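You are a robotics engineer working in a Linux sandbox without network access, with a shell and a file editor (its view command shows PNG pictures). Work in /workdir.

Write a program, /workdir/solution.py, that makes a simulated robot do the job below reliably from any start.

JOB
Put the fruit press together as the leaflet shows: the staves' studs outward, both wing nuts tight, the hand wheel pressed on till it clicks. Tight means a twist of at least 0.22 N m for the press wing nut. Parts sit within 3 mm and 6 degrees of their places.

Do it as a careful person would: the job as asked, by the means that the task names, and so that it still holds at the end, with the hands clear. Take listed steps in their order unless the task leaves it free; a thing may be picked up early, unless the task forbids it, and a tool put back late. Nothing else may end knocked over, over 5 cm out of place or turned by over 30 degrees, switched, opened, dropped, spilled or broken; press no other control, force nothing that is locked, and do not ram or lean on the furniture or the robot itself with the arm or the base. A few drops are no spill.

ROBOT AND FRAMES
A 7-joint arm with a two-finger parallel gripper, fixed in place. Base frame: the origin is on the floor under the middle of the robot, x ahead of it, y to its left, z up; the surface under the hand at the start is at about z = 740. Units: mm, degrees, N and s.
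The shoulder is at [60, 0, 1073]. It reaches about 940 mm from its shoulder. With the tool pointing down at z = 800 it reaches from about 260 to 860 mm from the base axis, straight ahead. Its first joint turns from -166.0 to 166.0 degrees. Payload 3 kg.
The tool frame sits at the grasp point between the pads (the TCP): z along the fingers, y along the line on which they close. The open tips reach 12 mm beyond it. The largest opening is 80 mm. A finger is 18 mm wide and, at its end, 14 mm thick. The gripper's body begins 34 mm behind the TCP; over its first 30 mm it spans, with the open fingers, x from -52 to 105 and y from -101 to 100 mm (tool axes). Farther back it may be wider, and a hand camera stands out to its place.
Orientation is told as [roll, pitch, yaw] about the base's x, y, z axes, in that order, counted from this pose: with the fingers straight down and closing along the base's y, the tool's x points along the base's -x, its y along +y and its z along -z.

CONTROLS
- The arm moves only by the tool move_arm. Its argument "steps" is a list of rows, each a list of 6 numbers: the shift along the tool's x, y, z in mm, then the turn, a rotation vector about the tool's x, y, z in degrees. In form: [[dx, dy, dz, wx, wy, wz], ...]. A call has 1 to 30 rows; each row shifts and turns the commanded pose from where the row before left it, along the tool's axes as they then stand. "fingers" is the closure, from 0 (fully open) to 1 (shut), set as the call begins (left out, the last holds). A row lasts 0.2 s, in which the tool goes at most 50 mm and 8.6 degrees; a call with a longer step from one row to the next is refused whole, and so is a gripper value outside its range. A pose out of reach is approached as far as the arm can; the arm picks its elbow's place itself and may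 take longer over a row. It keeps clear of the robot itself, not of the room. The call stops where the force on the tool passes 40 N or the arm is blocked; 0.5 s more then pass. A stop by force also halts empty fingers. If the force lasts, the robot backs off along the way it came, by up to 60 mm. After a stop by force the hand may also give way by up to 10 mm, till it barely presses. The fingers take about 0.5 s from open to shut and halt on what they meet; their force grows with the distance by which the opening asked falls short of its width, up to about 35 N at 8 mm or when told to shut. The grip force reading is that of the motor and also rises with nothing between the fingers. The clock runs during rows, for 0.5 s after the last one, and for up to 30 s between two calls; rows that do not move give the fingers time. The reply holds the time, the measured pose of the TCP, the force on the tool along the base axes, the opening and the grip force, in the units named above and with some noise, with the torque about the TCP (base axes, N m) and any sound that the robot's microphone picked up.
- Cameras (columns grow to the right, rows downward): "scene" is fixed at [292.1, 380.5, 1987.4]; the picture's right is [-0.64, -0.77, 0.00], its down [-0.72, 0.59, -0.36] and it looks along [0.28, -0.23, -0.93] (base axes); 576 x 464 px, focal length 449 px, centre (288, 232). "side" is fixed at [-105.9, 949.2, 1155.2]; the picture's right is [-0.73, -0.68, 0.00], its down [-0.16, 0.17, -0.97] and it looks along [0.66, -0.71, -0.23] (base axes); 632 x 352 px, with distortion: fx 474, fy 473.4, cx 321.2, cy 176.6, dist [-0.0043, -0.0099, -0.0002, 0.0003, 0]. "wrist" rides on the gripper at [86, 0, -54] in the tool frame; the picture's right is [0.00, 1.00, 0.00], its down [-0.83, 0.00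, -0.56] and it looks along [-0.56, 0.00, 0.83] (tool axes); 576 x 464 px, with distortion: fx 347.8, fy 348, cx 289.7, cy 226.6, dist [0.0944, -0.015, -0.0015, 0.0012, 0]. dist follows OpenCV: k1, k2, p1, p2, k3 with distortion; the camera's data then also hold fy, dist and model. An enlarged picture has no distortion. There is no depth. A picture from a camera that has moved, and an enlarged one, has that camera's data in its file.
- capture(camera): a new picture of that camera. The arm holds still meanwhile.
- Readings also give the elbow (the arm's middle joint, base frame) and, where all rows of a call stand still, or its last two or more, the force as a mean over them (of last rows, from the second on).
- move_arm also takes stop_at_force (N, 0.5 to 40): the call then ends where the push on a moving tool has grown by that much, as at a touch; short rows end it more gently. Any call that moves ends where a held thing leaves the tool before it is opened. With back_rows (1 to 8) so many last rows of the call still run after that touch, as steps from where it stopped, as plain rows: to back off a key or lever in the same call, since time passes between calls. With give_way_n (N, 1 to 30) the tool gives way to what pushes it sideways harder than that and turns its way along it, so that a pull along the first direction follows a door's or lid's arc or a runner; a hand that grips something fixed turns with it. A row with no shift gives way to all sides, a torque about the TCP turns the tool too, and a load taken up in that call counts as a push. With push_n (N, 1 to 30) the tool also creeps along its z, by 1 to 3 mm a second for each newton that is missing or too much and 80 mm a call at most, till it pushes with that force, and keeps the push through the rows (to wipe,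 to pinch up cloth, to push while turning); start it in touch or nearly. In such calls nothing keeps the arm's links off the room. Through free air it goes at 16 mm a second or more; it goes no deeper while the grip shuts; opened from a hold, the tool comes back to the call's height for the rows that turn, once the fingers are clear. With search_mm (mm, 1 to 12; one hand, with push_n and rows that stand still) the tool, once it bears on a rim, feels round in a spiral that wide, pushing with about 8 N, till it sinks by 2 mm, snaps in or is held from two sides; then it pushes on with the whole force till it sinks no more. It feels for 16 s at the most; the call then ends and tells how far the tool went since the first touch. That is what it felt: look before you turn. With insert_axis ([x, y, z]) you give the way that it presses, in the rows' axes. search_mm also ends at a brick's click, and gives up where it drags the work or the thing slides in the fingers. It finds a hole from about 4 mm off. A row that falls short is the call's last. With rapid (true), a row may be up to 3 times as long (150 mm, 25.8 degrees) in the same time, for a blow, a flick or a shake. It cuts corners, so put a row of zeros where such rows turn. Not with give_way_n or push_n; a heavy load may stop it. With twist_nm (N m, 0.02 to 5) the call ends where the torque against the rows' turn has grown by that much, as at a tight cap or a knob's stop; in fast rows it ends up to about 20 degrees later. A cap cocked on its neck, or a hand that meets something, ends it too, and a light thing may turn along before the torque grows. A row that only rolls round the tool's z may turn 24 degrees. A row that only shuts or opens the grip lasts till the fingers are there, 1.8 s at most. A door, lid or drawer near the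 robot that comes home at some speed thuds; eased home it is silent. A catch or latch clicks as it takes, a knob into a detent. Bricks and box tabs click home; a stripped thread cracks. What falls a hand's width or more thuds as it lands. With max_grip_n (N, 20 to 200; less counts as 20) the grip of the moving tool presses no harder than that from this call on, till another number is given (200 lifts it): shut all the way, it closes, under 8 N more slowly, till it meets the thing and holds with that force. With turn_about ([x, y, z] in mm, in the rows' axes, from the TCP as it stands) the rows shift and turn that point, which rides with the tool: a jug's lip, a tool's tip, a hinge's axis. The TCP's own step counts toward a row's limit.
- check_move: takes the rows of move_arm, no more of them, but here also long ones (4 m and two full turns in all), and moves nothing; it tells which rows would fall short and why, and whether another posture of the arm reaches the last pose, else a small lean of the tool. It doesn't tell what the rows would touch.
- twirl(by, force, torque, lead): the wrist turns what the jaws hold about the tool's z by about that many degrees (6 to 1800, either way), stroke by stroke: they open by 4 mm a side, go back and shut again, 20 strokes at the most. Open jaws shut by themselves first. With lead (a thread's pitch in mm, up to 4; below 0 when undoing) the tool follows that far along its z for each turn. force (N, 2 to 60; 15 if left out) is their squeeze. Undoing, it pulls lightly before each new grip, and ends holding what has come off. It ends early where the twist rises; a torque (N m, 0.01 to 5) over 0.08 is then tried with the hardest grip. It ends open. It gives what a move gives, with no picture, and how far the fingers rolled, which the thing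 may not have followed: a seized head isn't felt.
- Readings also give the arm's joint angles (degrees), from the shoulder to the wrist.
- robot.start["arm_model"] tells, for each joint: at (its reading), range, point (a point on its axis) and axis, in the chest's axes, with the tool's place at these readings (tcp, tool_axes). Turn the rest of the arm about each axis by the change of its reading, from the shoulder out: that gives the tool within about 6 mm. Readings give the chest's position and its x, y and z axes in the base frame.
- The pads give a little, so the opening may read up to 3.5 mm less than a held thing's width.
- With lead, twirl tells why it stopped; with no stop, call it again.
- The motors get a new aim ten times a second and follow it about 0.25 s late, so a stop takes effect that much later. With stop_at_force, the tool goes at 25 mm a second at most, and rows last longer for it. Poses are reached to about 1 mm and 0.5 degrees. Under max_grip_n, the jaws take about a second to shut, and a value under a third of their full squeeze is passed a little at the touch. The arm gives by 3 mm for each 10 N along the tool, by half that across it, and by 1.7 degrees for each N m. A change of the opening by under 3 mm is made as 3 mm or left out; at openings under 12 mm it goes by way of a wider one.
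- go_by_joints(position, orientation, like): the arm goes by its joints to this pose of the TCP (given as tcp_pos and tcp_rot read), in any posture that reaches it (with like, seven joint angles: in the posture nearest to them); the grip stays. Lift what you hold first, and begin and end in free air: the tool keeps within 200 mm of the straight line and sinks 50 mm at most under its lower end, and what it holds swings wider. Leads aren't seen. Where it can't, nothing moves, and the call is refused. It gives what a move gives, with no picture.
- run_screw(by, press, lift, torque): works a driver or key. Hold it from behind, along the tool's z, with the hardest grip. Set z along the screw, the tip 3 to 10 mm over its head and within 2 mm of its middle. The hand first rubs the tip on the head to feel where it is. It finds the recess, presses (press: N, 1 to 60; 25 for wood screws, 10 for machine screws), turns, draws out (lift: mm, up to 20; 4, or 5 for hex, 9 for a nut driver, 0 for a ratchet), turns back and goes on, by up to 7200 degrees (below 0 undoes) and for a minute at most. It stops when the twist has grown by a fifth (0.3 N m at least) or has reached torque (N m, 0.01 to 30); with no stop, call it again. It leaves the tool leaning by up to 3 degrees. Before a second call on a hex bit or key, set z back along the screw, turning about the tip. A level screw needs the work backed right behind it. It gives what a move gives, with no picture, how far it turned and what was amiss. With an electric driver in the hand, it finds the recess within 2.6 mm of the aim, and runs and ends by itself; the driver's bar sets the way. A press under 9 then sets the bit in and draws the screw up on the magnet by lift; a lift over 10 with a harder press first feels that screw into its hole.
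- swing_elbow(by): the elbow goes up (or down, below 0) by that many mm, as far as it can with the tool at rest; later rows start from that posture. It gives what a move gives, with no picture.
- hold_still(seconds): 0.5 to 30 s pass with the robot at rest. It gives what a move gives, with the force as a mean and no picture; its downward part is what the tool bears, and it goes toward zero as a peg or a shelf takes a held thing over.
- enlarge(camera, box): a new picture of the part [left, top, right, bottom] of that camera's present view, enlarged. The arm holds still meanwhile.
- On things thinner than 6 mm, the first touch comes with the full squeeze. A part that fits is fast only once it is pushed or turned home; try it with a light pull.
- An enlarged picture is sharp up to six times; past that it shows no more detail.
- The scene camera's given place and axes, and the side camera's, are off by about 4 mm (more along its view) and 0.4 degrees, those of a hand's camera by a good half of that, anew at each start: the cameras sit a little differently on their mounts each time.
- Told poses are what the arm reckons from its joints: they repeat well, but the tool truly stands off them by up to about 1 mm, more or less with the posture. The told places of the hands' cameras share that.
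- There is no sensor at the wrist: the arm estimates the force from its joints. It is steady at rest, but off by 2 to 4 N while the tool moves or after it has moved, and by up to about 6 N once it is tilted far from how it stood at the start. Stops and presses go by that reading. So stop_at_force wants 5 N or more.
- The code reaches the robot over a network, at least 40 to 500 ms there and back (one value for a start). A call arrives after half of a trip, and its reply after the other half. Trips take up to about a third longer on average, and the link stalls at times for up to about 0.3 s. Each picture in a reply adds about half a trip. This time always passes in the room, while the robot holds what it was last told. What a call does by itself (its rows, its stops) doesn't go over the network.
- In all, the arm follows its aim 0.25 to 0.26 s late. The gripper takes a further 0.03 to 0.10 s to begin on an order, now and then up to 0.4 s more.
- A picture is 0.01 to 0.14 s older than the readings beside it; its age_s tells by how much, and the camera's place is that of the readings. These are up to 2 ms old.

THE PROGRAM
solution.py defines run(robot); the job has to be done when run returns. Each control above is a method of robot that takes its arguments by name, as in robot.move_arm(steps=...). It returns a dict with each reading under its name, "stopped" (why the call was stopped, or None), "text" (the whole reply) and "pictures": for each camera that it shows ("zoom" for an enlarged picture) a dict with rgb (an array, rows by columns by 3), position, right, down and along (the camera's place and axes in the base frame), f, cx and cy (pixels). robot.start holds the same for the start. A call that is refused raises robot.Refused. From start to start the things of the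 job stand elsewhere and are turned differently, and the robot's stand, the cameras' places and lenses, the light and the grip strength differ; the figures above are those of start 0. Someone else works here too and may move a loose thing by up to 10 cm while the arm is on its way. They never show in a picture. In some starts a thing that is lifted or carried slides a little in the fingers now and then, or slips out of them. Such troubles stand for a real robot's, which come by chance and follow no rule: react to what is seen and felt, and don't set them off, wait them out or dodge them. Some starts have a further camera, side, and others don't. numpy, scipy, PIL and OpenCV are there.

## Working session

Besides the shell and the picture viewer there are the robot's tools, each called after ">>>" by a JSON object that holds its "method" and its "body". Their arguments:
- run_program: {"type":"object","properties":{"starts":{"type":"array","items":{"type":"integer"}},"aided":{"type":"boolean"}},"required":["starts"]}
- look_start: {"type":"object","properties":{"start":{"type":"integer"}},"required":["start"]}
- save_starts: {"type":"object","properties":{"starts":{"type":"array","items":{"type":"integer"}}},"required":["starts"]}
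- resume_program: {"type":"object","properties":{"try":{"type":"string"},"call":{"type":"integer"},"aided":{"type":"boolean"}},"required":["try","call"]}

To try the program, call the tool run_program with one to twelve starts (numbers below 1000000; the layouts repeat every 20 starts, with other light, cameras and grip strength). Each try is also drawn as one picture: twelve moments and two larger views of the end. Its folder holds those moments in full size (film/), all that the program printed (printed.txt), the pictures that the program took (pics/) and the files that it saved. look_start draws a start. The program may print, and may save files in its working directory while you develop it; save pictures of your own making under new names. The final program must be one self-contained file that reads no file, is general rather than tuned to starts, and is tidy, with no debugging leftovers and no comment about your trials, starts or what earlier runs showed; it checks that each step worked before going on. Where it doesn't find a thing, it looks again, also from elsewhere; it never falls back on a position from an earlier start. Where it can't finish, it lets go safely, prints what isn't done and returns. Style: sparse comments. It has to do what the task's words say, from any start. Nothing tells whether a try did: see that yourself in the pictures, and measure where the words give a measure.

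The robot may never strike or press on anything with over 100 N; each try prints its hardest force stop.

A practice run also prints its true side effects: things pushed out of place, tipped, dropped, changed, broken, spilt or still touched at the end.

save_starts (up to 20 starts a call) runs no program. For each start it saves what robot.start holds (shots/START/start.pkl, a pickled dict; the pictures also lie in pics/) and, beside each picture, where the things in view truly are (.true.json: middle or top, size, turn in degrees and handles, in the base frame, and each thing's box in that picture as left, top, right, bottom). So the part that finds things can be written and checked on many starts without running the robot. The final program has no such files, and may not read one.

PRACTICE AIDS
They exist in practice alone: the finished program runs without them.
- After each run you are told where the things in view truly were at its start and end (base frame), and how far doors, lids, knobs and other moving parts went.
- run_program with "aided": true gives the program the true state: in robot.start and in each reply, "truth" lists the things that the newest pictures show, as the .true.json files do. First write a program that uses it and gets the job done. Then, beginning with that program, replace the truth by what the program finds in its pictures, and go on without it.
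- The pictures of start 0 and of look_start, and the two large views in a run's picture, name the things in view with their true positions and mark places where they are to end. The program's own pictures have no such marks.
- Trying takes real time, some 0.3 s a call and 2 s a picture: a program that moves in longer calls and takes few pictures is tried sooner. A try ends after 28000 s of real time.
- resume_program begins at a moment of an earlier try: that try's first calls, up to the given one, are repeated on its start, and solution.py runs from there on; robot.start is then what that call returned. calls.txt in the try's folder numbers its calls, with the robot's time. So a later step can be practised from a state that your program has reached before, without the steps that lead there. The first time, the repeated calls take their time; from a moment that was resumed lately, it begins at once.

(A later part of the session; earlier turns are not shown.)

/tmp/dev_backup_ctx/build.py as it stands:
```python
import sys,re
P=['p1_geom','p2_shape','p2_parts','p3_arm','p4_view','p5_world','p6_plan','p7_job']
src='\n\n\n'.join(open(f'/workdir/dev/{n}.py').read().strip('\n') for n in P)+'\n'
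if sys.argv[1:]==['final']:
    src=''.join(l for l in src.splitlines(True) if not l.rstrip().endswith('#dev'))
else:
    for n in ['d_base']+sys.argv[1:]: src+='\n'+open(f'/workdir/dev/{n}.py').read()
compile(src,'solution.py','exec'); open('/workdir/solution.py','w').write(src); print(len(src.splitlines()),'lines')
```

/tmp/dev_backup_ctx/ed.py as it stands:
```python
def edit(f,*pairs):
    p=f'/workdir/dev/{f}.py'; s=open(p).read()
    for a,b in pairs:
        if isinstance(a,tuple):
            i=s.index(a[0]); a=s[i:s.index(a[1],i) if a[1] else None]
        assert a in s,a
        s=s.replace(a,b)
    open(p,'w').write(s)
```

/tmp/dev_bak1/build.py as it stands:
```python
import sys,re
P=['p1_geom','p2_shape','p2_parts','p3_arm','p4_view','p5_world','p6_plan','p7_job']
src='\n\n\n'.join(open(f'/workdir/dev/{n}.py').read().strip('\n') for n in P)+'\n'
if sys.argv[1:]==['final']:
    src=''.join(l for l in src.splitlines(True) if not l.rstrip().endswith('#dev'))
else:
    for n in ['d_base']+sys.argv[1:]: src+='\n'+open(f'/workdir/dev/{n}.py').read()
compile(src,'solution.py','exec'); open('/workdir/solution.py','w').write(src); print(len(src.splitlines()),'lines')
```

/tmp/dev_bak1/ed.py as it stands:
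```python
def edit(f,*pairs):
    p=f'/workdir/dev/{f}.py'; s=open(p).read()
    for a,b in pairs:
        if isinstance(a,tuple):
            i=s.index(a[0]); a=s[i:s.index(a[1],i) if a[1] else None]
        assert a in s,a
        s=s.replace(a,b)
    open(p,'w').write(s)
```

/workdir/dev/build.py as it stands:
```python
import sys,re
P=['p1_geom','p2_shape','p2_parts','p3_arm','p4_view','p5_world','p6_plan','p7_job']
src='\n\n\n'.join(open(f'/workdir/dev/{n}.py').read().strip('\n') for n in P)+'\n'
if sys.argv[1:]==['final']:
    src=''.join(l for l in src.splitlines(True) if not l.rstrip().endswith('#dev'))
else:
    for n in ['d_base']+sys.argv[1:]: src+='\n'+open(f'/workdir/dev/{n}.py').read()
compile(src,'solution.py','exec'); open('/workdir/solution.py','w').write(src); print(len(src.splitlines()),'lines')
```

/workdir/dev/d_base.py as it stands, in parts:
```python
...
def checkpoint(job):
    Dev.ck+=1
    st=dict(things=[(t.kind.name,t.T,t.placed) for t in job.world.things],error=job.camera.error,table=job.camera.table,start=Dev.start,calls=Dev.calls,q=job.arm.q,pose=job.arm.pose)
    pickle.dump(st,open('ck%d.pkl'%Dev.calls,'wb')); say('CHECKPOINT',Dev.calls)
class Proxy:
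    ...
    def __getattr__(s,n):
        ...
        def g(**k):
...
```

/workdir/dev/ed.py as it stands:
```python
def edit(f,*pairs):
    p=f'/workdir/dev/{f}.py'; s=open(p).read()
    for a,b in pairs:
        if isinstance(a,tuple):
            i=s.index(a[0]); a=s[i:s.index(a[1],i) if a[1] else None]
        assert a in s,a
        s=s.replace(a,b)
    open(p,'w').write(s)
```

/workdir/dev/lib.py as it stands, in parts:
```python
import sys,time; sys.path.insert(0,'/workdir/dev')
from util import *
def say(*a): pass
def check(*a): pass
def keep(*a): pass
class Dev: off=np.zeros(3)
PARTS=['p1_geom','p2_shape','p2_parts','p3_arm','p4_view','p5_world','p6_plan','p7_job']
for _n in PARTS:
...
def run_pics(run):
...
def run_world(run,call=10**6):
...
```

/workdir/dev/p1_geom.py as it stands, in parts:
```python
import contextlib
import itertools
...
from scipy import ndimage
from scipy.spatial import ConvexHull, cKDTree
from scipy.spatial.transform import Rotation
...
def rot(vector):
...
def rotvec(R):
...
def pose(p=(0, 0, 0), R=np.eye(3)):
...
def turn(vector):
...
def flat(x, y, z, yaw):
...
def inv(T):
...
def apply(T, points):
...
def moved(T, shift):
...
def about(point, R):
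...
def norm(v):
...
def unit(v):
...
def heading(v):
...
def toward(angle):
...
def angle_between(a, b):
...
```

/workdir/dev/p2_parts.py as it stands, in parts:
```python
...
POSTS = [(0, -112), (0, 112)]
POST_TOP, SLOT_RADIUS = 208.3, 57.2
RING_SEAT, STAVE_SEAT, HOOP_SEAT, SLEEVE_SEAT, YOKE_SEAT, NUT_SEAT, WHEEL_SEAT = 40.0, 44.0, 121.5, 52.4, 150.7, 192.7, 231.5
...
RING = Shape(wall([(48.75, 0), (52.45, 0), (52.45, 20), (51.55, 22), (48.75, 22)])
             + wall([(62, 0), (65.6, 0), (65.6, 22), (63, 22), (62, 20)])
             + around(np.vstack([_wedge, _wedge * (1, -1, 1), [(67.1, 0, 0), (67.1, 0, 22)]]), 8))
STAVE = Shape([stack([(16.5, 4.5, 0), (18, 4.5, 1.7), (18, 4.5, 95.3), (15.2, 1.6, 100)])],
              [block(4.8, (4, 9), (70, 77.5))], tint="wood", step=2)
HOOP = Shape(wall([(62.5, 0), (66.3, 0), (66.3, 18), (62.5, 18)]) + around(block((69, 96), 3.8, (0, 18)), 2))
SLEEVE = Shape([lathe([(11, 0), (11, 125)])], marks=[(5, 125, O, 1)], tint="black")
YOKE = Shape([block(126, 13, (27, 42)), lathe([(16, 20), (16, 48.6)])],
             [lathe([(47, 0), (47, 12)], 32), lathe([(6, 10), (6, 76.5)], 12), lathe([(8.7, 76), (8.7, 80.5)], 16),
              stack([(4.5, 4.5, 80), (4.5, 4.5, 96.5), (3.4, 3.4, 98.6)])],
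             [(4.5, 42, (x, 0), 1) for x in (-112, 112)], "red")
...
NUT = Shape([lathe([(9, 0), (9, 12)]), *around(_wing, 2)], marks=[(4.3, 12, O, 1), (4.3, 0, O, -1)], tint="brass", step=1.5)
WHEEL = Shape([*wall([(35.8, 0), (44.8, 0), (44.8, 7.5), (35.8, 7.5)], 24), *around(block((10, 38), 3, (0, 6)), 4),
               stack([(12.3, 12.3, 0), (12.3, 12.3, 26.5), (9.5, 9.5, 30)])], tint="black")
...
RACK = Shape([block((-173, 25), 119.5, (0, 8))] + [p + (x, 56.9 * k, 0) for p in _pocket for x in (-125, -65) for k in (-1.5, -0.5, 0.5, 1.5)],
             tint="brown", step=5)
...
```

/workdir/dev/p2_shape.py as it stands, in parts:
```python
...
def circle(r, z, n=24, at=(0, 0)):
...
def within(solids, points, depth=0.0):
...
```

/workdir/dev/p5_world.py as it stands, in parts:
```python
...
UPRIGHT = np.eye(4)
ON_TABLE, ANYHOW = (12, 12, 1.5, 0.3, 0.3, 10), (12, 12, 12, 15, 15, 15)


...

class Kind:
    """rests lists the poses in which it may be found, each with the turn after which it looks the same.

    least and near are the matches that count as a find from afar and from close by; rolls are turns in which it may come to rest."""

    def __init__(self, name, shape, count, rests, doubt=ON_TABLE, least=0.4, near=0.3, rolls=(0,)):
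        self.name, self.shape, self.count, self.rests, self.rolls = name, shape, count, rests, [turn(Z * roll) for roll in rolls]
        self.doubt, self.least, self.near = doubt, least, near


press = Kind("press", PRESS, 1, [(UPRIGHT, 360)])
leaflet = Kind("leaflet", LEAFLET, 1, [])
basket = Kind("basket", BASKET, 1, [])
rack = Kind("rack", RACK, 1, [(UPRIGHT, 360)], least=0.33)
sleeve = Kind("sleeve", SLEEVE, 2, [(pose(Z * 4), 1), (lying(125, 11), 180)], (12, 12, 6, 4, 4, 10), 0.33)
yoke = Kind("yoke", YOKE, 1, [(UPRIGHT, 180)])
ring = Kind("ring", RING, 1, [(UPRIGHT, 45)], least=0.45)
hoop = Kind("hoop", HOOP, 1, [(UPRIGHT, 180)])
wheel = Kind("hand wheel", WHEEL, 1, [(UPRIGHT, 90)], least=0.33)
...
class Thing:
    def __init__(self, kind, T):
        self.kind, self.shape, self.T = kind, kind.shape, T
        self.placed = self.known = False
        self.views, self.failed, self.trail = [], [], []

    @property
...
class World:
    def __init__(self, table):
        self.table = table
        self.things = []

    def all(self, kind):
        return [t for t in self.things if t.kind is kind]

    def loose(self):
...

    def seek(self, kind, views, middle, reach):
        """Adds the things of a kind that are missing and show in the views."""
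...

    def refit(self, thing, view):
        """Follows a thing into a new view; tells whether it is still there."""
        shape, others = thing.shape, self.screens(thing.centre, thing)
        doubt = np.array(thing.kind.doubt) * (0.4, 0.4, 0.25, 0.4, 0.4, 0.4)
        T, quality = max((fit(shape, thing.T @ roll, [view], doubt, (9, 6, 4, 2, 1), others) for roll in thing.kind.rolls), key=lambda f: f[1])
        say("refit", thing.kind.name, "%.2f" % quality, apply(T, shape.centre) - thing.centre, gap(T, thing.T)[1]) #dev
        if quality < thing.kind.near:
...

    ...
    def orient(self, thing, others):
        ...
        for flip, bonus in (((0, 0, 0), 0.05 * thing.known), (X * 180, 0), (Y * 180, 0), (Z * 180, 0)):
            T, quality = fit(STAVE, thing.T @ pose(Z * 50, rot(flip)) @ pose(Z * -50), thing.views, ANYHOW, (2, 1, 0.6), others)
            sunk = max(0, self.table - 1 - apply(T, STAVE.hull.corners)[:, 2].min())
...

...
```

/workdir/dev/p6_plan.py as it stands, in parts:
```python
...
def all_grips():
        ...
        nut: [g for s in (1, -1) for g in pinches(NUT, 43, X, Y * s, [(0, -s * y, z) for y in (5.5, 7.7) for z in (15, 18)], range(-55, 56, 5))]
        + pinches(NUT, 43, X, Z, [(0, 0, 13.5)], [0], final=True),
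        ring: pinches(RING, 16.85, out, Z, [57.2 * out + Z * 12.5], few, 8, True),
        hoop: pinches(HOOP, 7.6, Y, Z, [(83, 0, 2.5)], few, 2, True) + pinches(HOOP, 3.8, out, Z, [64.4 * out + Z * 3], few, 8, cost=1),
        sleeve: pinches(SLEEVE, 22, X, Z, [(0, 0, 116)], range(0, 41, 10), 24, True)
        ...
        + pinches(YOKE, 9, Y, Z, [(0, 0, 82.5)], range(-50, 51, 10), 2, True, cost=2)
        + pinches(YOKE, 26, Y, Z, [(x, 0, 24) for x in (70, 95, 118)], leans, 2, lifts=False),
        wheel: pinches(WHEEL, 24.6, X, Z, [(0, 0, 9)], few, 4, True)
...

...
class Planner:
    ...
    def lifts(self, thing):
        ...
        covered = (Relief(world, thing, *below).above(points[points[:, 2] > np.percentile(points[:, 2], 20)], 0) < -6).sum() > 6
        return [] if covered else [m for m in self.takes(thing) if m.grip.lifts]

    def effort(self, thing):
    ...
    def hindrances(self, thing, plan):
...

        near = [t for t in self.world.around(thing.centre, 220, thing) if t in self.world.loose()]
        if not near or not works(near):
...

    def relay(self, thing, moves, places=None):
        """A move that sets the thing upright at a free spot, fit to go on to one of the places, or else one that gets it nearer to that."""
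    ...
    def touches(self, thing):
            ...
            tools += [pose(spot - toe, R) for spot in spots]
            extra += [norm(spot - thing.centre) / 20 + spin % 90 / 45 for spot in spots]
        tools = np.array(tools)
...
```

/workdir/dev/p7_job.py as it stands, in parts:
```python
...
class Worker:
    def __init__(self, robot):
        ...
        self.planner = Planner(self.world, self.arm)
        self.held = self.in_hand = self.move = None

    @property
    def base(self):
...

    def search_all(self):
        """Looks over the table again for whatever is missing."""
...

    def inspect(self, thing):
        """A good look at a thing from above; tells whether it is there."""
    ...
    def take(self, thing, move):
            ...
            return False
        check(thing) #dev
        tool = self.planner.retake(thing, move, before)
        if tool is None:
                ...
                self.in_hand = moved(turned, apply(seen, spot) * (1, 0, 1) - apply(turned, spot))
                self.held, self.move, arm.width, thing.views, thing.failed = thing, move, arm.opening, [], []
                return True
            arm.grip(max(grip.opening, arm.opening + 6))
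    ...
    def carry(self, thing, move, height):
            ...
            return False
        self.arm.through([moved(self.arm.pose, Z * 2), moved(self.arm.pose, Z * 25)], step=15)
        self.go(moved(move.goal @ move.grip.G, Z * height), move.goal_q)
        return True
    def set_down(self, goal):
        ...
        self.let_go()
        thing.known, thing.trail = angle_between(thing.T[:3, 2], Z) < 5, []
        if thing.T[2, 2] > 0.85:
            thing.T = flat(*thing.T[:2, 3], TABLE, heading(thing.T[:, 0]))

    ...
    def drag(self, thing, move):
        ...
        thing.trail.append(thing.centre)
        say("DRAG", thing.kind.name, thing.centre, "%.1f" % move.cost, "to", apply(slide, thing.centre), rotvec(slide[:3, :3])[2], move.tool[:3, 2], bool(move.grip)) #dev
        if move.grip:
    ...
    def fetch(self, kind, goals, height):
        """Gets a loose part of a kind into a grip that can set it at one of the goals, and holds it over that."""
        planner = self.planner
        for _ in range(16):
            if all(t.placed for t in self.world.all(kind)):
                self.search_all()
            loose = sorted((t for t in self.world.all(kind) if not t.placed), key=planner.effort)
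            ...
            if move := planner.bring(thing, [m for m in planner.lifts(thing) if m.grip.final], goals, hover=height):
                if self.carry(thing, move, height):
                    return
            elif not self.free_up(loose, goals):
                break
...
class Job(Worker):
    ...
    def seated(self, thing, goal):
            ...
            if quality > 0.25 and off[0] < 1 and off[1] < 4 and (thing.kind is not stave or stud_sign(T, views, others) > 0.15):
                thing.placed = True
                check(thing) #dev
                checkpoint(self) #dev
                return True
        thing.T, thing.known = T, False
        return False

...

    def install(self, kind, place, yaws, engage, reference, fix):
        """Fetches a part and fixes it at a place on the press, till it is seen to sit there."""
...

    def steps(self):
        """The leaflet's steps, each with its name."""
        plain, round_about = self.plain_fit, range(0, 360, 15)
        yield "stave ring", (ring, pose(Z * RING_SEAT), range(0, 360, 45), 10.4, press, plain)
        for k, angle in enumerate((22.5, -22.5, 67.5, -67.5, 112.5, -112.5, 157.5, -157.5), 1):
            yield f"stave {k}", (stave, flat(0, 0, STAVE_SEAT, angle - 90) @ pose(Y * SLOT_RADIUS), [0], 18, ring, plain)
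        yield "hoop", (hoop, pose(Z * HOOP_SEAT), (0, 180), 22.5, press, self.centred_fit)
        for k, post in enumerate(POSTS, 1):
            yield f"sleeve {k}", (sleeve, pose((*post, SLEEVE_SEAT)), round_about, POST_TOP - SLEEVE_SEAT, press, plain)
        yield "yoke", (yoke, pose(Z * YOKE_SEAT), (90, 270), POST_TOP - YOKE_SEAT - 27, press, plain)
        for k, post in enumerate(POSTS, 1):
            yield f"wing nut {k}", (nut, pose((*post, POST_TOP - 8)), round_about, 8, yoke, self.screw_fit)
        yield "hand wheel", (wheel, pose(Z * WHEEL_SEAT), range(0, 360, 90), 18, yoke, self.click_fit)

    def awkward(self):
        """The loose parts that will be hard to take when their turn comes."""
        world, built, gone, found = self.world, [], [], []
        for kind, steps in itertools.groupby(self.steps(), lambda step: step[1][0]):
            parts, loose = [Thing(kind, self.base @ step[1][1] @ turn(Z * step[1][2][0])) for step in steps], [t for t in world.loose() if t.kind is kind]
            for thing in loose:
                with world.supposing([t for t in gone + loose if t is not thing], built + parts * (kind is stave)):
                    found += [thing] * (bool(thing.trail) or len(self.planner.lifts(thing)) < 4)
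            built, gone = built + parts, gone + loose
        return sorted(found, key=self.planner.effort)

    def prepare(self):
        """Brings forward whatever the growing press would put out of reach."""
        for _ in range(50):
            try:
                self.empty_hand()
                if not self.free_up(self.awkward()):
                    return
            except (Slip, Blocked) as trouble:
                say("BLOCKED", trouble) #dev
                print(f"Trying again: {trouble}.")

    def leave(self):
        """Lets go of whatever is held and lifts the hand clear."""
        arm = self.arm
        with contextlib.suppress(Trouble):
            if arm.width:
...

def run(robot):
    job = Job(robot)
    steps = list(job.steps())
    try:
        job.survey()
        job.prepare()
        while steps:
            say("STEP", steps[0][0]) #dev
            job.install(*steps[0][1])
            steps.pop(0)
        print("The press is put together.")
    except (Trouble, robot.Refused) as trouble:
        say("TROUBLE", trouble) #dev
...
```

```bash
cd /workdir; cp -r dev /tmp/dev_036; cat > /tmp/e1.py <<'E'
import sys; sys.path.insert(0,'/workdir/dev')
from ed import edit
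edit('p5_world',
('''ON_TABLE, ANYHOW = (12, 12, 1.5, 0.3, 0.3, 10), (12, 12, 12, 15, 15, 15)
''','''END_FOR_END = about(Z * 50, rot(X * 180))
ON_TABLE, ANYHOW = (12, 12, 1.5, 0.3, 0.3, 10), (12, 12, 12, 15, 15, 15)
LEVELS = (0, 12, 26, 38, 50, 62, 78, 142, 193)  # on which a dropped part may come to lie
'''),
(('class Kind:','press = Kind'),'''class Kind:
    """rests lists the poses in which it may be found, each with the turn after which it looks the same.

    least and near are the matches that count as a find from afar and from close by; rolls are turns in which it may come to rest,
    and leans those of its first rest after a fall."""

    def __init__(self, name, shape, count, rests, doubt=ON_TABLE, least=0.4, near=0.3, rolls=(0,), leans=()):
        self.name, self.shape, self.count, self.rests, self.rolls = name, shape, count, rests, [turn(Z * roll) for roll in rolls]
        self.doubt, self.least, self.near = doubt, least, near
        fallen = [about(apply(rests[0][0], shape.centre), rot(lean)) @ rests[0][0] for lean in leans]
        self.perches = [(moved(T, Z * (level - apply(T, shape.hull.corners)[:, 2].min())), 360) for T in fallen for level in LEVELS]


def tilts(*angles):
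    return [X * angle for angle in angles]


'''),
(('sleeve = Kind','LOOSE ='),'''sleeve = Kind("sleeve", SLEEVE, 2, [(lying(125, 11), 180), (pose(Z * 4), 1)], (12, 12, 6, 4, 4, 10), 0.33, leans=tilts(0, 18, 36, 54, 72))
yoke = Kind("yoke", YOKE, 1, [(UPRIGHT, 180)], leans=tilts(0, 25, 70, 110) + [Y * 20])
ring = Kind("ring", RING, 1, [(UPRIGHT, 45)], least=0.45, leans=tilts(0, 18, 36, 55))
hoop = Kind("hoop", HOOP, 1, [(UPRIGHT, 180)], leans=tilts(0, 18, 36, 55) + [Y * 18, Y * 36])
wheel = Kind("hand wheel", WHEEL, 1, [(UPRIGHT, 90)], least=0.33, leans=tilts(0, 25, 50, 80, 140, 180))
stave = Kind("stave", STAVE, 8, [(lying(100, z), 180) for z in (6, 20, 31)] + [(lying(100, 18, 90), 180), (pose(Z * 3), 180)], ANYHOW, 0.33, 0.42,
             leans=tilts(0, 18, 36, 54, 72) + [Y * 50, Y * 90])
nut = Kind("wing nut", NUT, 2, [(lying(25, 9), 360), (UPRIGHT, 180)], (8, 8, 4, 10, 10, 10), 0.33, rolls=(0, 16, -16), leans=tilts(0, -45, -90, 35) + [Y * 45])
'''),
('''        self.placed = self.known = False
        self.views, self.failed, self.trail = [], [], []
''','''        self.placed = self.known = False
        self.doubt, self.views, self.failed, self.trail = kind.doubt, [], [], []
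'''),
('''        self.things = []

    def all(self, kind):
        return [t for t in self.things if t.kind is kind]
''','''        self.things, self.ghosts = [], []

    def all(self, kind):
        return [t for t in self.things if t.kind is kind]

    def missing(self, kind):
        return kind.count - len(self.all(kind))
'''),
(('    def seek(self','    def refit('),'''    def seek(self, kind, views, middle, reach, least=0.0, fallen=False):
        """Adds the things of a kind that are missing and show in the views; tells whether all are there then."""
        middle, shape, least = np.array([*middle[:2], self.table]), kind.shape, max(least, kind.least)
        rests, doubt = (kind.rests + kind.perches, ANYHOW) if fallen else (kind.rests, kind.doubt)
        while wanted := self.missing(kind):
            known = [apply(t.T, (s.corners - s.centre) * (1.12 if t.kind is basket else 1) + s.centre)
                     for t in self.things if t.kind in (kind, basket, leaflet, yoke) for s in t.shape.solids]
            guesses = [g for rest, period in rests for g in search(shape, rest, views, middle, reach, 2 * wanted + 3, (0, period), known)]
            guesses = [T for score, T in sorted(guesses, key=lambda g: -g[0]) if score > (0.15 if fallen else 0.25) and not self.taken(shape, T)]
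            found = []
            for T in guesses[:6 * wanted + (40 if fallen else 6)]:
                centre = apply(T, shape.centre)
                if not any(q > 0.55 and norm(apply(F, shape.centre) - centre) < 15 for q, F in found):
                    T, quality = fit(shape, T, views, doubt, (9, 6, 3, 1.5, 1), self.screens(centre))
                    found.append((quality - sum(0.06 for ghost in self.ghosts if norm(ghost - apply(T, shape.centre)) < 12), T))
            found = [f for f in found if not self.taken(shape, f[1])]
            for quality, T in sorted(found, key=lambda f: -f[0]):
                if quality > max(least, 0.75 * max(q for q, _ in found)) and self.missing(kind) and not self.taken(shape, T):
                    self.things.append(Thing(kind, T))
                    self.things[-1].doubt = doubt
                    self.things[-1].q = quality #dev
                    if self.ghosts: say("FOUND", kind.name, "%.2f" % quality, fallen, self.things[-1].centre, T[:3, 2]); check(self.things[-1]) #dev
            if self.missing(kind) == wanted:
                return False
        return True

'''),
(('        doubt = np.array(thing.kind.doubt)','        say("refit"'),'''        doubt = np.array(thing.doubt) * (0.4, 0.4, 0.25, 0.4, 0.4, 0.4)
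        rolls = thing.kind.rolls + [END_FOR_END] * (thing.kind is stave and not thing.known)
        T, quality = max((fit(shape, thing.T @ roll, [view], doubt, (9, 6, 4, 2, 1), others) for roll in rolls), key=lambda f: f[1])
'''),
('thing.T @ pose(Z * 50, rot(flip)) @ pose(Z * -50)','thing.T @ about(Z * 50, rot(flip))'),
)
edit('p6_plan',
('''        + pinches(NUT, 43, X, Z, [(0, 0, 13.5)], [0], final=True),''','''        + pinches(NUT, 43, X, Z, [(0, 0, 13.5)], [0], final=True)
        + pinches(NUT, 12, Z, Y, [(0, 3.2, 6)], few, 2, cost=5)
        + pinches(NUT, 5, Y, Z, [(15, 0, 13)], few, 2, cost=5) + pinches(NUT, 5, Y, X, [(10, 0, 16)], few, 2, cost=5),'''),
('''        + pinches(YOKE, 26, Y, Z,''','''        + pinches(YOKE, 12, X, Y, [(0, -8, 63)], leans, 2, cost=3)
        + pinches(YOKE, 26, Y, Z,'''),
('''        return [] if covered else [m for m in self.takes(thing) if m.grip.lifts]
''','''        moves = [] if covered else [m for m in self.takes(thing) if m.grip.lifts]
        if moves and (swing := self.prying(thing)) is not None:
            cost = self.costs(Relief(world, thing), [swing @ m.tool for m in moves], [m.grip.width for m in moves], np.array([m.q for m in moves]))[0]
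            moves = [m for m, c in zip(moves, cost) if np.isfinite(c)]
        return moves

    def prying(self, thing):
        """The turn about a lower corner that levers out a stave which stands jammed between the rack's pockets; None if it is free."""
        def jammed(swing, margin=0):
            points = apply(inv(holder.T) @ swing @ thing.T, STAVE.cloud) + Z * 2
            return all(within(RACK.solids, points + shift, margin).any() for shift in (*circle(2.5, 0, 8), *circle(1.2, 0, 8), Z * 0))

        for holder in self.world.all(rack) if thing.kind is stave and abs(thing.T[2, 2]) > 0.9 else ():
            if jammed(UPRIGHT):
                for angle, side in itertools.product(range(20, 51, 4), (1, -1)):
                    corner, up = apply(thing.T, (18 * side, 0, 50 - 50 * np.sign(thing.T[2, 2]))), unit(np.cross(Z, thing.T[:3, 0] * side))
                    if not jammed(about(corner, rot(up * (angle - 5)))):
                        return about(corner, rot(up * angle))
'''),
(('''        near = [t for t in self.world.around(thing.centre, 220, thing) if t in self.world.loose()]''','''    def relay('''),'''        around = self.world.around(thing.centre, 220, thing)
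        near = [t for t in around if t in self.world.loose()]
        movable = [t for t in around if t.placed and t.kind is stave and not any(h.placed for h in self.world.all(hoop))]
        if not near or not works(near):
            near += movable
            if not movable or thing.centre[2] < self.world.table + 40 or not works(near):
                return []
        gone = list(near)
        for other in sorted(near, key=lambda t: -self.effort(t) - 5 * (t.kind is not stave) - 50 * bool(t.placed) - norm(t.centre - thing.centre) / 20):
            if works([t for t in gone if t is not other]):
                gone.remove(other)
        return gone[::-1]

'''),
('spin % 90 / 45 for spot','8 * abs(R[2, 1]) for spot'),
)
edit('p7_job',
('''        self.held = self.in_hand = self.move = None
''','''        self.held = self.in_hand = self.move = None
        self.upset = True
'''),
(('    def search_all(self):','    def inspect('),'''    def glances(self, thing, turned=0):
        """Views of a thing's place from above and from two sides; yields them as they grow."""
        views, facing = [], heading(thing.centre) + turned
        for side in (Z, toward(facing + 120) + 2 * Z, toward(facing - 120) + 2 * Z):
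            with contextlib.suppress(Blocked):
                self.go(*self.planner.viewpoint(thing, 340, self.camera.mount, side))
                views.append(self.picture())
                if len(views) > 1:
                    yield views

    def search_all(self):
        """Looks over the table again for whatever is missing, and then on the press and the rack."""
        world = self.world
        for height, turned in ((470, 6), (430, -8), (500, 14)):
            if any(map(world.missing, LOOSE)):
                views = self.sweep(heading(self.base[:3, 3] - self.arm.kin.shoulder), height, turned)
                for kind in LOOSE:
                    world.seek(kind, views, apply(self.base, X * -70), 700)
            for place in world.all(press) + world.all(rack):
                if any(map(world.missing, LOOSE)):
                    for views in list(self.glances(place, 10 * turned))[-1:]:
                        for kind in LOOSE:
                            world.seek(kind, views, place.centre, 220, fallen=True)

    def find_again(self, thing):
        """Forgets a thing that isn't where it was and looks for it, first nearby."""
        say("LOST", thing.kind.name, thing.centre) #dev
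        world, views, self.upset = self.world, [], True
        world.things.remove(thing)
        world.ghosts.append(thing.centre)
        for views in self.glances(thing):
            if world.seek(thing.kind, views, thing.centre, 220, 0.5):
                return
        if not (views and world.seek(thing.kind, views, thing.centre, 200, 0.4, fallen=True)):
            self.search_all()

'''),
('''                self.held, self.move, arm.width, thing.views, thing.failed = thing, move, arm.opening, [], []
''','''                self.held, self.move, arm.width = thing, move, arm.opening
                thing.placed, thing.views, thing.failed = False, [], []
'''),
('''        self.arm.through([moved(self.arm.pose, Z * 2), moved(self.arm.pose, Z * 25)], step=15)
''','''        arm, swing = self.arm, self.planner.prying(thing)
        if swing is not None:
            axis = rotvec(swing[:3, :3])
            corner = np.linalg.lstsq(np.eye(3) - swing[:3, :3], swing[:3, 3], rcond=1e-6)[0]
            for k in range(4): #dev
                arm.follow([moved(about(corner, rot(axis * s / 4)) @ (start := arm.pose if k == 0 and s == 0 else start), Z * -4) for s in np.linspace(k, k + 1, 7)]) #dev
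                say("pry", arm.force, arm.reply["wrist_torque"], arm.opening) #dev
        arm.through([moved(arm.pose, Z * 2), moved(arm.pose, Z * 25)], step=15)
        if swing is not None: self.picture(); say("pried", arm.force) #dev
'''),
('''            if all(t.placed for t in self.world.all(kind)):
''','''            if self.upset:
                return False
            if all(t.placed for t in self.world.all(kind)):
'''),
('''                if self.carry(thing, move, height):
                    return
''','''                if self.carry(thing, move, height):
                    return True
'''),
('''        """Gets a loose part of a kind into a grip that can set it at one of the goals, and holds it over that."""''',
 '''        """Gets a loose part of a kind into a grip that can set it at one of the goals and holds it over that, unless something is lost meanwhile."""'''),
('''                thing.placed = True
                check(thing) #dev
                checkpoint(self) #dev
''','''                check(thing) #dev
'''),
('''        thing.T, thing.known = T, False
''','''        thing.T, thing.known, thing.doubt, self.upset = T, False, ANYHOW, True
'''),
(('    def install(self','    def steps('),'''    def install(self, name, kind, place, yaws, engage, reference, fix):
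        """Fetches a part, fixes it at a place on the press and looks whether it sits there."""
        if self.fetch(kind, [self.base @ place @ turn(Z * yaw) for yaw in yaws], engage + HOVER):
            thing = self.held
            if self.seated(thing, fix(self.move.goal, engage, self.world.all(reference)[0])):
                thing.placed = name
                checkpoint(self) #dev

'''),
(('    def steps(self):','    def leave('),'''    def steps(self):
        """The leaflet's steps that are not done, in their order."""
        plain, round_about = self.plain_fit, range(0, 360, 15)
        steps = [("stave ring", ring, pose(Z * RING_SEAT), range(0, 360, 45), 10.4, press, plain)]
        steps += [(f"stave {k}", stave, flat(0, 0, STAVE_SEAT, angle - 90) @ pose(Y * SLOT_RADIUS), [0], 18, ring, plain)
                  for k, angle in enumerate((22.5, -22.5, 67.5, -67.5, 112.5, -112.5, 157.5, -157.5), 1)]
        steps += [("hoop", hoop, pose(Z * HOOP_SEAT), (0, 180), 22.5, press, self.centred_fit)]
        steps += [(f"sleeve {k}", sleeve, pose((*post, SLEEVE_SEAT)), round_about, POST_TOP - SLEEVE_SEAT, press, plain) for k, post in enumerate(POSTS, 1)]
        steps += [("yoke", yoke, pose(Z * YOKE_SEAT), (90, 270), POST_TOP - YOKE_SEAT - 27, press, plain)]
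        steps += [(f"wing nut {k}", nut, pose((*post, POST_TOP - 8)), round_about, 8, yoke, self.screw_fit) for k, post in enumerate(POSTS, 1)]
        steps += [("hand wheel", wheel, pose(Z * WHEEL_SEAT), range(0, 360, 90), 18, yoke, self.click_fit)]
        return [step for step in steps if step[0] not in [t.placed for t in self.world.things]]

    def awkward(self):
        """The loose parts that lie on the press, or that will be hard to take when their turn comes."""
        world, built, gone = self.world, [], []
        found = [t for t in world.loose() if (np.abs(apply(inv(self.base), t.centre) - Z * 150) < (90, 125, 122)).all()]
        for kind, steps in itertools.groupby(self.steps(), lambda step: step[1]) if not found else ():
            parts = [Thing(kind, self.base @ place @ turn(Z * yaws[0])) for _, _, place, yaws, *_ in steps]
            loose = [t for t in world.loose() if t.kind is kind]
            for thing in loose:
                with world.supposing([t for t in gone + loose if t is not thing], built + parts * (kind is stave)):
                    found += [thing] * (bool(thing.trail) or len(self.planner.lifts(thing)) < 4)
            built, gone = built + parts, gone + loose
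        return sorted(found, key=self.planner.effort)

    def assemble(self):
        """Does the steps; at first, and after any mishap, it brings forward whatever the growing press would put out of reach."""
        tries = collections.Counter()
        while steps := self.steps():
            name = steps[0][0]
            try:
                self.empty_hand()
                self.upset = self.upset and tries[name, True] < 40 and self.free_up(self.awkward())
                tries[name, self.upset] += 1
                if tries[name, False] > 14:
                    raise Trouble(f"the {name} doesn't get into its place")
                if not self.upset:
                    say("STEP", name) #dev
                    self.install(*steps[0])
            except (Slip, Blocked) as trouble:
                say("BLOCKED", trouble) #dev
                print(f"Trying again: {trouble}.")
                tries[trouble.args] += 1
                if tries[trouble.args] > 25:
                    raise

'''),
(('def run(robot):',None),'''def run(robot):
    job = Job(robot)
    Dev.job = job #dev
    try:
        job.survey()
        job.assemble()
        print("The press is put together.")
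    except (Trouble, robot.Refused) as trouble:
        say("TROUBLE", trouble) #dev
        print(f"Stopped because {trouble}. Not done: {', '.join(step[0] for step in job.steps())}.")
    job.leave()
'''),
('''move.tool[:3, 2], bool(move.grip)) #dev''','''move.tool[:3, 2], "y%.2f" % abs(move.tool[2, 1]), bool(move.grip)) #dev'''),
('''        thing.known, thing.trail = angle_between(thing.T[:3, 2], Z) < 5, []
''','''        thing.known, thing.trail = angle_between(thing.T[:3, 2], Z) < 5, []
        thing.doubt = thing.kind.doubt if thing.T[2, 2] > 0.85 else ANYHOW
'''),
)
edit('p1_geom',('import contextlib','import collections\nimport contextlib'),(', cKDTree',''))
E
python3 /tmp/e1.py; grep -n cKDTree dev/p*.py; cat > /tmp/t1.py <<'E'
exec(open('/workdir/dev/lib.py').read())
W,arm,cam=run_world('036_start12'); P=run_pics('036_start12')
W.things.remove([t for t in W.all(sleeve) if not t.placed][0])
V=[View(cam,0,p) for p in P[113:116]]
for fallen in (False,True):
    t=time.time(); r=W.seek(sleeve,V,np.array([708,300,760.]),200,0.4,fallen); print(r,time.time()-t)
t=W.things[-1]; print(t.q,t.centre,t.T[:3,2]); pl=Planner(W,arm); print(len(pl.lifts(t)), pl.relay(t,pl.lifts(t)))
print({k.name:len(v) for k,v in pl.grips.items()})
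E
OMP_NUM_THREADS=1 python3 /tmp/t1.py
```

```text
False 0.9657249450683594
True 21.125343322753906
0.6822937381919688 [625.93 383.26 779.42] [-0.57  0.82 -0.  ]
29 <__main__.Move object at 0x7f70bd485a50>
{'stave': 1358, 'wing nut': 478, 'ring': 144, 'hoop': 164, 'sleeve': 1248, 'yoke': 252, 'hand wheel': 72}
```

```bash
cd /workdir; cat > dev/d_x.py <<'E'
class Dropper(Proxy):
    left=6; rng=None
    def move_arm(s,**k):
        job=Dev.job; go=Proxy.__getattr__(s,'move_arm')
        if s.rng is None: s.rng=np.random.default_rng(int(abs(s.start['tcp_pos'][0]*10+s.start['tcp_pos'][1]*100)))
        if s.left and job.held and job.arm.width and len(k['steps'])>=4 and set(k)=={'steps'} and not job.upset:
            T=job.arm.pose; c=[]
            for i,r in enumerate(k['steps']):
                T=T@pose(r[:3],rot(r[3:])); p=apply(T@job.in_hand,job.held.shape.centre); low=apply(T@job.in_hand,job.held.shape.hull.corners)[:,2].min()
                if 0<i and norm(r[:3])>15 and low>TABLE+90 and (norm((p-job.base[:3,3])[:2])<190 or norm((p-job.world.all(rack)[0].centre)[:2])<110): c.append((i,p))
            if c and s.rng.random()<(0.2 if job.held.kind is stave else 0.35):
                i,p=c[s.rng.integers(len(c))]; s.left-=1
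                go(steps=k['steps'][:i]); go(steps=k['steps'][i:i+2],fingers=0.0); say('DROP',job.held.kind.name,apply(inv(job.base),p))
                return go(steps=[[0]*6]*4,fingers=1.0)
        return go(**k)
def main(robot):
    job=Dev.job=Job(Dropper(robot)); job.survey()
    try:
        for t in job.world.all(stave):
            if job.planner.prying(t) is not None:
                say('JAMMED',t.centre)
                for _ in range(5):
                    if job.planner.prying(t) is not None: job.free_up([t])
        job.assemble(); print('The press is put together.')
    except Trouble as trouble: say('TROUBLE',trouble); print(trouble)
    job.leave()
E
sed -i 's/t.T,t.placed) for t in job.world.things\]/t.T,t.placed) for t in job.world.things]/' dev/d_base.py; python3 dev/build.py d_x; cat dev/sim.py | head -60
```

```text
1958 lines
import sys; sys.path.insert(0,'/workdir/dev')
from lib import *
import lib
WORLDS={**pickle.load(open('/workdir/dev/worlds0.pkl','rb')),**pickle.load(open('/workdir/dev/worlds1.pkl','rb'))}
_G=all_grips(); lib.all_grips=lambda:_G
class Sim(Job):
    def __init__(s,n):
        st,things=WORLDS[n]; Job.__init__(s,FakeRobot(st)); s.world.things=[Thing(KS[k],T.copy()) for k,T in things]; s.log=[]
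        s.world.bounds=ConvexHull([t.centre[:2] for t in s.world.things]).equations
        for t in s.world.loose():
            if t.kind is stave: s.world.settle(t,t.centre+Z)
        arm=s.arm
        def follow(path,opening=None,**k):
            if path:
                qs=arm.kin.track(arm.q,path)
                if qs is None: s.log.append('!track'); return False
                arm.pose,arm.q=path[-1],qs[-1]
            if opening is not None: arm.opening=opening
            return True
        arm.follow=follow
    def go(s,T,q,opening=None):
        arm=s.arm; riders=finger_points(arm.opening, opening or arm.opening)[::3]
        if s.held: riders = np.vstack([riders, apply(s.in_hand, s.held.shape.cloud[::1 + len(s.held.shape.cloud) // 400])])
        if not s.planner.route(arm.pose,arm.q,T,q,riders,Relief(s.world,s.held)): raise Blocked("no way")
        arm.pose,arm.q=T,arm.kin.solve(q[None],T[None],8)[0][0]
        if opening is not None: arm.opening=opening
    def picture(s,points=None): return None
    def search_all(s): pass
    def take(s,thing,move):
        s.go(moved(move.tool,Z*ABOVE),move.q,move.grip.opening); s.arm.pose,s.arm.q=move.tool,move.q
        s.held,s.move,s.in_hand,s.arm.width=thing,move,inv(move.grip.G),move.grip.width; s.arm.opening=move.grip.width
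        s.log.append('%s(%d,%d)%.0f'%(thing.kind.name.split()[-1][:3],*thing.centre[:2],move.cost)); return True
    def see_held(s,view): s.held.T=s.arm.pose@s.in_hand; return True
    def lower(s,level,slow,force=7): s.arm.shift(Z*(level-s.arm.pose[2,3]+(1 if force>6 else 2 if s.held else 6))); return 1
    def aim_at(s,goal,*a): return goal@inv(s.in_hand)
    def seated(s,thing,goal): thing.T,thing.placed=goal,True; s.log[-1]+='*'; return True
    def screw_fit(s,goal,*a): s.let_go(); return moved(goal,Z*-7.6)
    def centred_fit(s,*a): return s.plain_fit(*a)
    def click_fit(s,goal,*a): s.let_go(); return goal
    def drag(s,thing,move):
        s.log.append('DRAG'+'gt'[not move.grip]+' %s(%d,%d)+(%d,%d,%d)'%(thing.kind.name,*thing.centre[:2],*(apply(move.goal,thing.shape.centre)-thing.centre)[:2],rotvec((move.goal@inv(thing.T))[:3,:3])[2]))
        s.go(moved(move.tool,Z*ABOVE),move.q); slide=move.goal@inv(thing.T); thing.trail.append(thing.centre); thing.T=move.goal; thing.known=False
        if thing.kind is stave and abs(thing.T[2,1])>0.6:
            rest=pose(thing.centre, align(thing.T[:3, 1], Z * thing.T[2, 1])) @ pose(-thing.centre) @ thing.T
            g=Relief(s.world,thing).gaps(rest[None],STAVE.cloud,0)[0,0]
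            if g>-0.5: thing.T=moved(rest,-Z*g)
        s.arm.pose=moved(slide@move.tool,Z*ABOVE); s.arm.q=s.arm.kin.solve(move.q[None],s.arm.pose[None],10)[0][0]
    def set_down(s,goal):
        Job.set_down(s,goal); s.log[-1]+='>(%d,%d)%s'%(*goal[:2,3],'' if goal[2,2]>0.85 else 'L')
def refit(self,thing,view): thing.known=True; return True
World.refit=refit
def play(n,upto=99):
    s=Sim(n); t=time.time()
    try:
        name='prep'; s.prepare(); s.log.append('|')
        for name,args in list(s.steps())[:upto]: s.install(*args)
        res='OK'
    except Trouble as e: res='FAIL %s: %s'%(name,e)
    return s,'%d %s %.0fs'%(n,res,time.time()-t)
if __name__=='__main__':
```

```bash
cd /workdir; python3 - <<'E'
import re
s=open('dev/sim.py').read()
s=s.replace("name='prep'; s.prepare(); s.log.append('|')\n        for name,args in list(s.steps())[:upto]: s.install(*args)","s.assemble()")
s=s.replace("res='FAIL %s: %s'%(name,e)","res='FAIL %s: %s'%(s.steps()[0][0],e)").replace("thing.T,thing.placed=goal,True;","thing.T=goal;")
s=s.replace("arm.follow=follow","arm.follow=follow; arm.reply={'wrist_torque':0}")
open('dev/sim.py','w').write(s)
s=open('dev/lib.py').read().replace("def keep(*a): pass","def keep(*a): pass\ndef checkpoint(*a): pass"); open('dev/lib.py','w').write(s)
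E
(OMP_NUM_THREADS=1 python3 dev/sim.py 14 & OMP_NUM_THREADS=1 python3 dev/sim.py 19; wait) 2>&1 | cut -c1-900
cat > /tmp/t1.py <<'E'
exec(open('/workdir/dev/lib.py').read())
import sim
for n in range(20):
    s=sim.Sim(n)
    for t in s.world.all(sim.stave):
        w=s.planner.prying(t)
        if w is not None: print(n,t.centre,rotvec(w[:3,:3]),len(s.planner.lifts(t)))
E
OMP_NUM_THREADS=1 python3 /tmp/t1.py
```

```text
14 OK 127s moves 33 drags 3 L 3 : sle(717,435)6>(389,-455) DRAGt stave(817,435)+(-10,-17,0) DRAGt stave(678,276)+(20,0,0) sle(717,335)7>(365,619) sta(698,276)15>(504,-465)L DRAGt stave(807,418)+(0,-50,25) sta(807,368)15>(600,-220)L rin(375,-141)4* sta(609,438)4* sta(471,450)9>(388,469) sta(390,469)2* sta(565,-255)10>(392,467) sta(390,469)2* sta(431,307)6>(413,346) sta(415,344)2* sta(532,-22)7>(417,342) sta(415,344)1* sta(529,109)4>(415,294)L sta(415,344)5>(417,342) sta(415,344)4* sta(539,-430)10>(465,-128) sta(465,-130)3* sta(441,71)8>(417,342) sta(415,344)3* hoo(768,-145)2* sle(365,619)5* sle(389,-455)5* yok(897,168)11* nut(620,-156)8>(540,-185) nut(540,-185)5* nut(466,-288)8>(485,-255) nut(485,-255)5* whe(702,-384)1*
19 OK 164s moves 34 drags 7 L 2 : DRAGt stave(895,252)+(-42,42,0) DRAGt stave(679,353)+(-50,0,0) DRAGt stave(852,294)+(0,20,-10) sta(546,353)23>(450,-320)L DRAGt stave(852,314)+(-20,34,0) DRAGt stave(629,353)+(-160,0,0) sta(469,353)9>(392,418) DRAGt stave(832,349)+(35,-35,-25) sta(868,314)20>(541,-178) DRAGt stave(583,688)+(-154,-41,0) sta(429,647)9>(342,594) rin(455,43)3* sta(340,594)3* sta(540,-180)2* sta(390,419)2* sta(622,486)6* sta(501,288)7>(413,346) sta(415,344)4* sta(525,559)6>(388,371) sta(390,369)2* sta(415,-355)6>(413,-356) sta(415,-355)3* sta(547,208)4>(450,309)L sta(415,344)5>(417,343) sta(415,344)3* hoo(710,-53)2* sle(716,434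)4* sle(716,535)6* yok(826,470)9* nut(845,-92)9>(540,-135) nut(540,-135)5* nut(397,-196)11>(486,-258) nut(486,-258)5* whe(687,-309)1*
14 [609.46 438.25 799.88] [ 0.02 36.    0.  ] 12
```

```bash
cd /workdir; python3 dev/build.py d_x; ls runs | tail -2
```

```text
1958 lines
036_start18
036_start19
```

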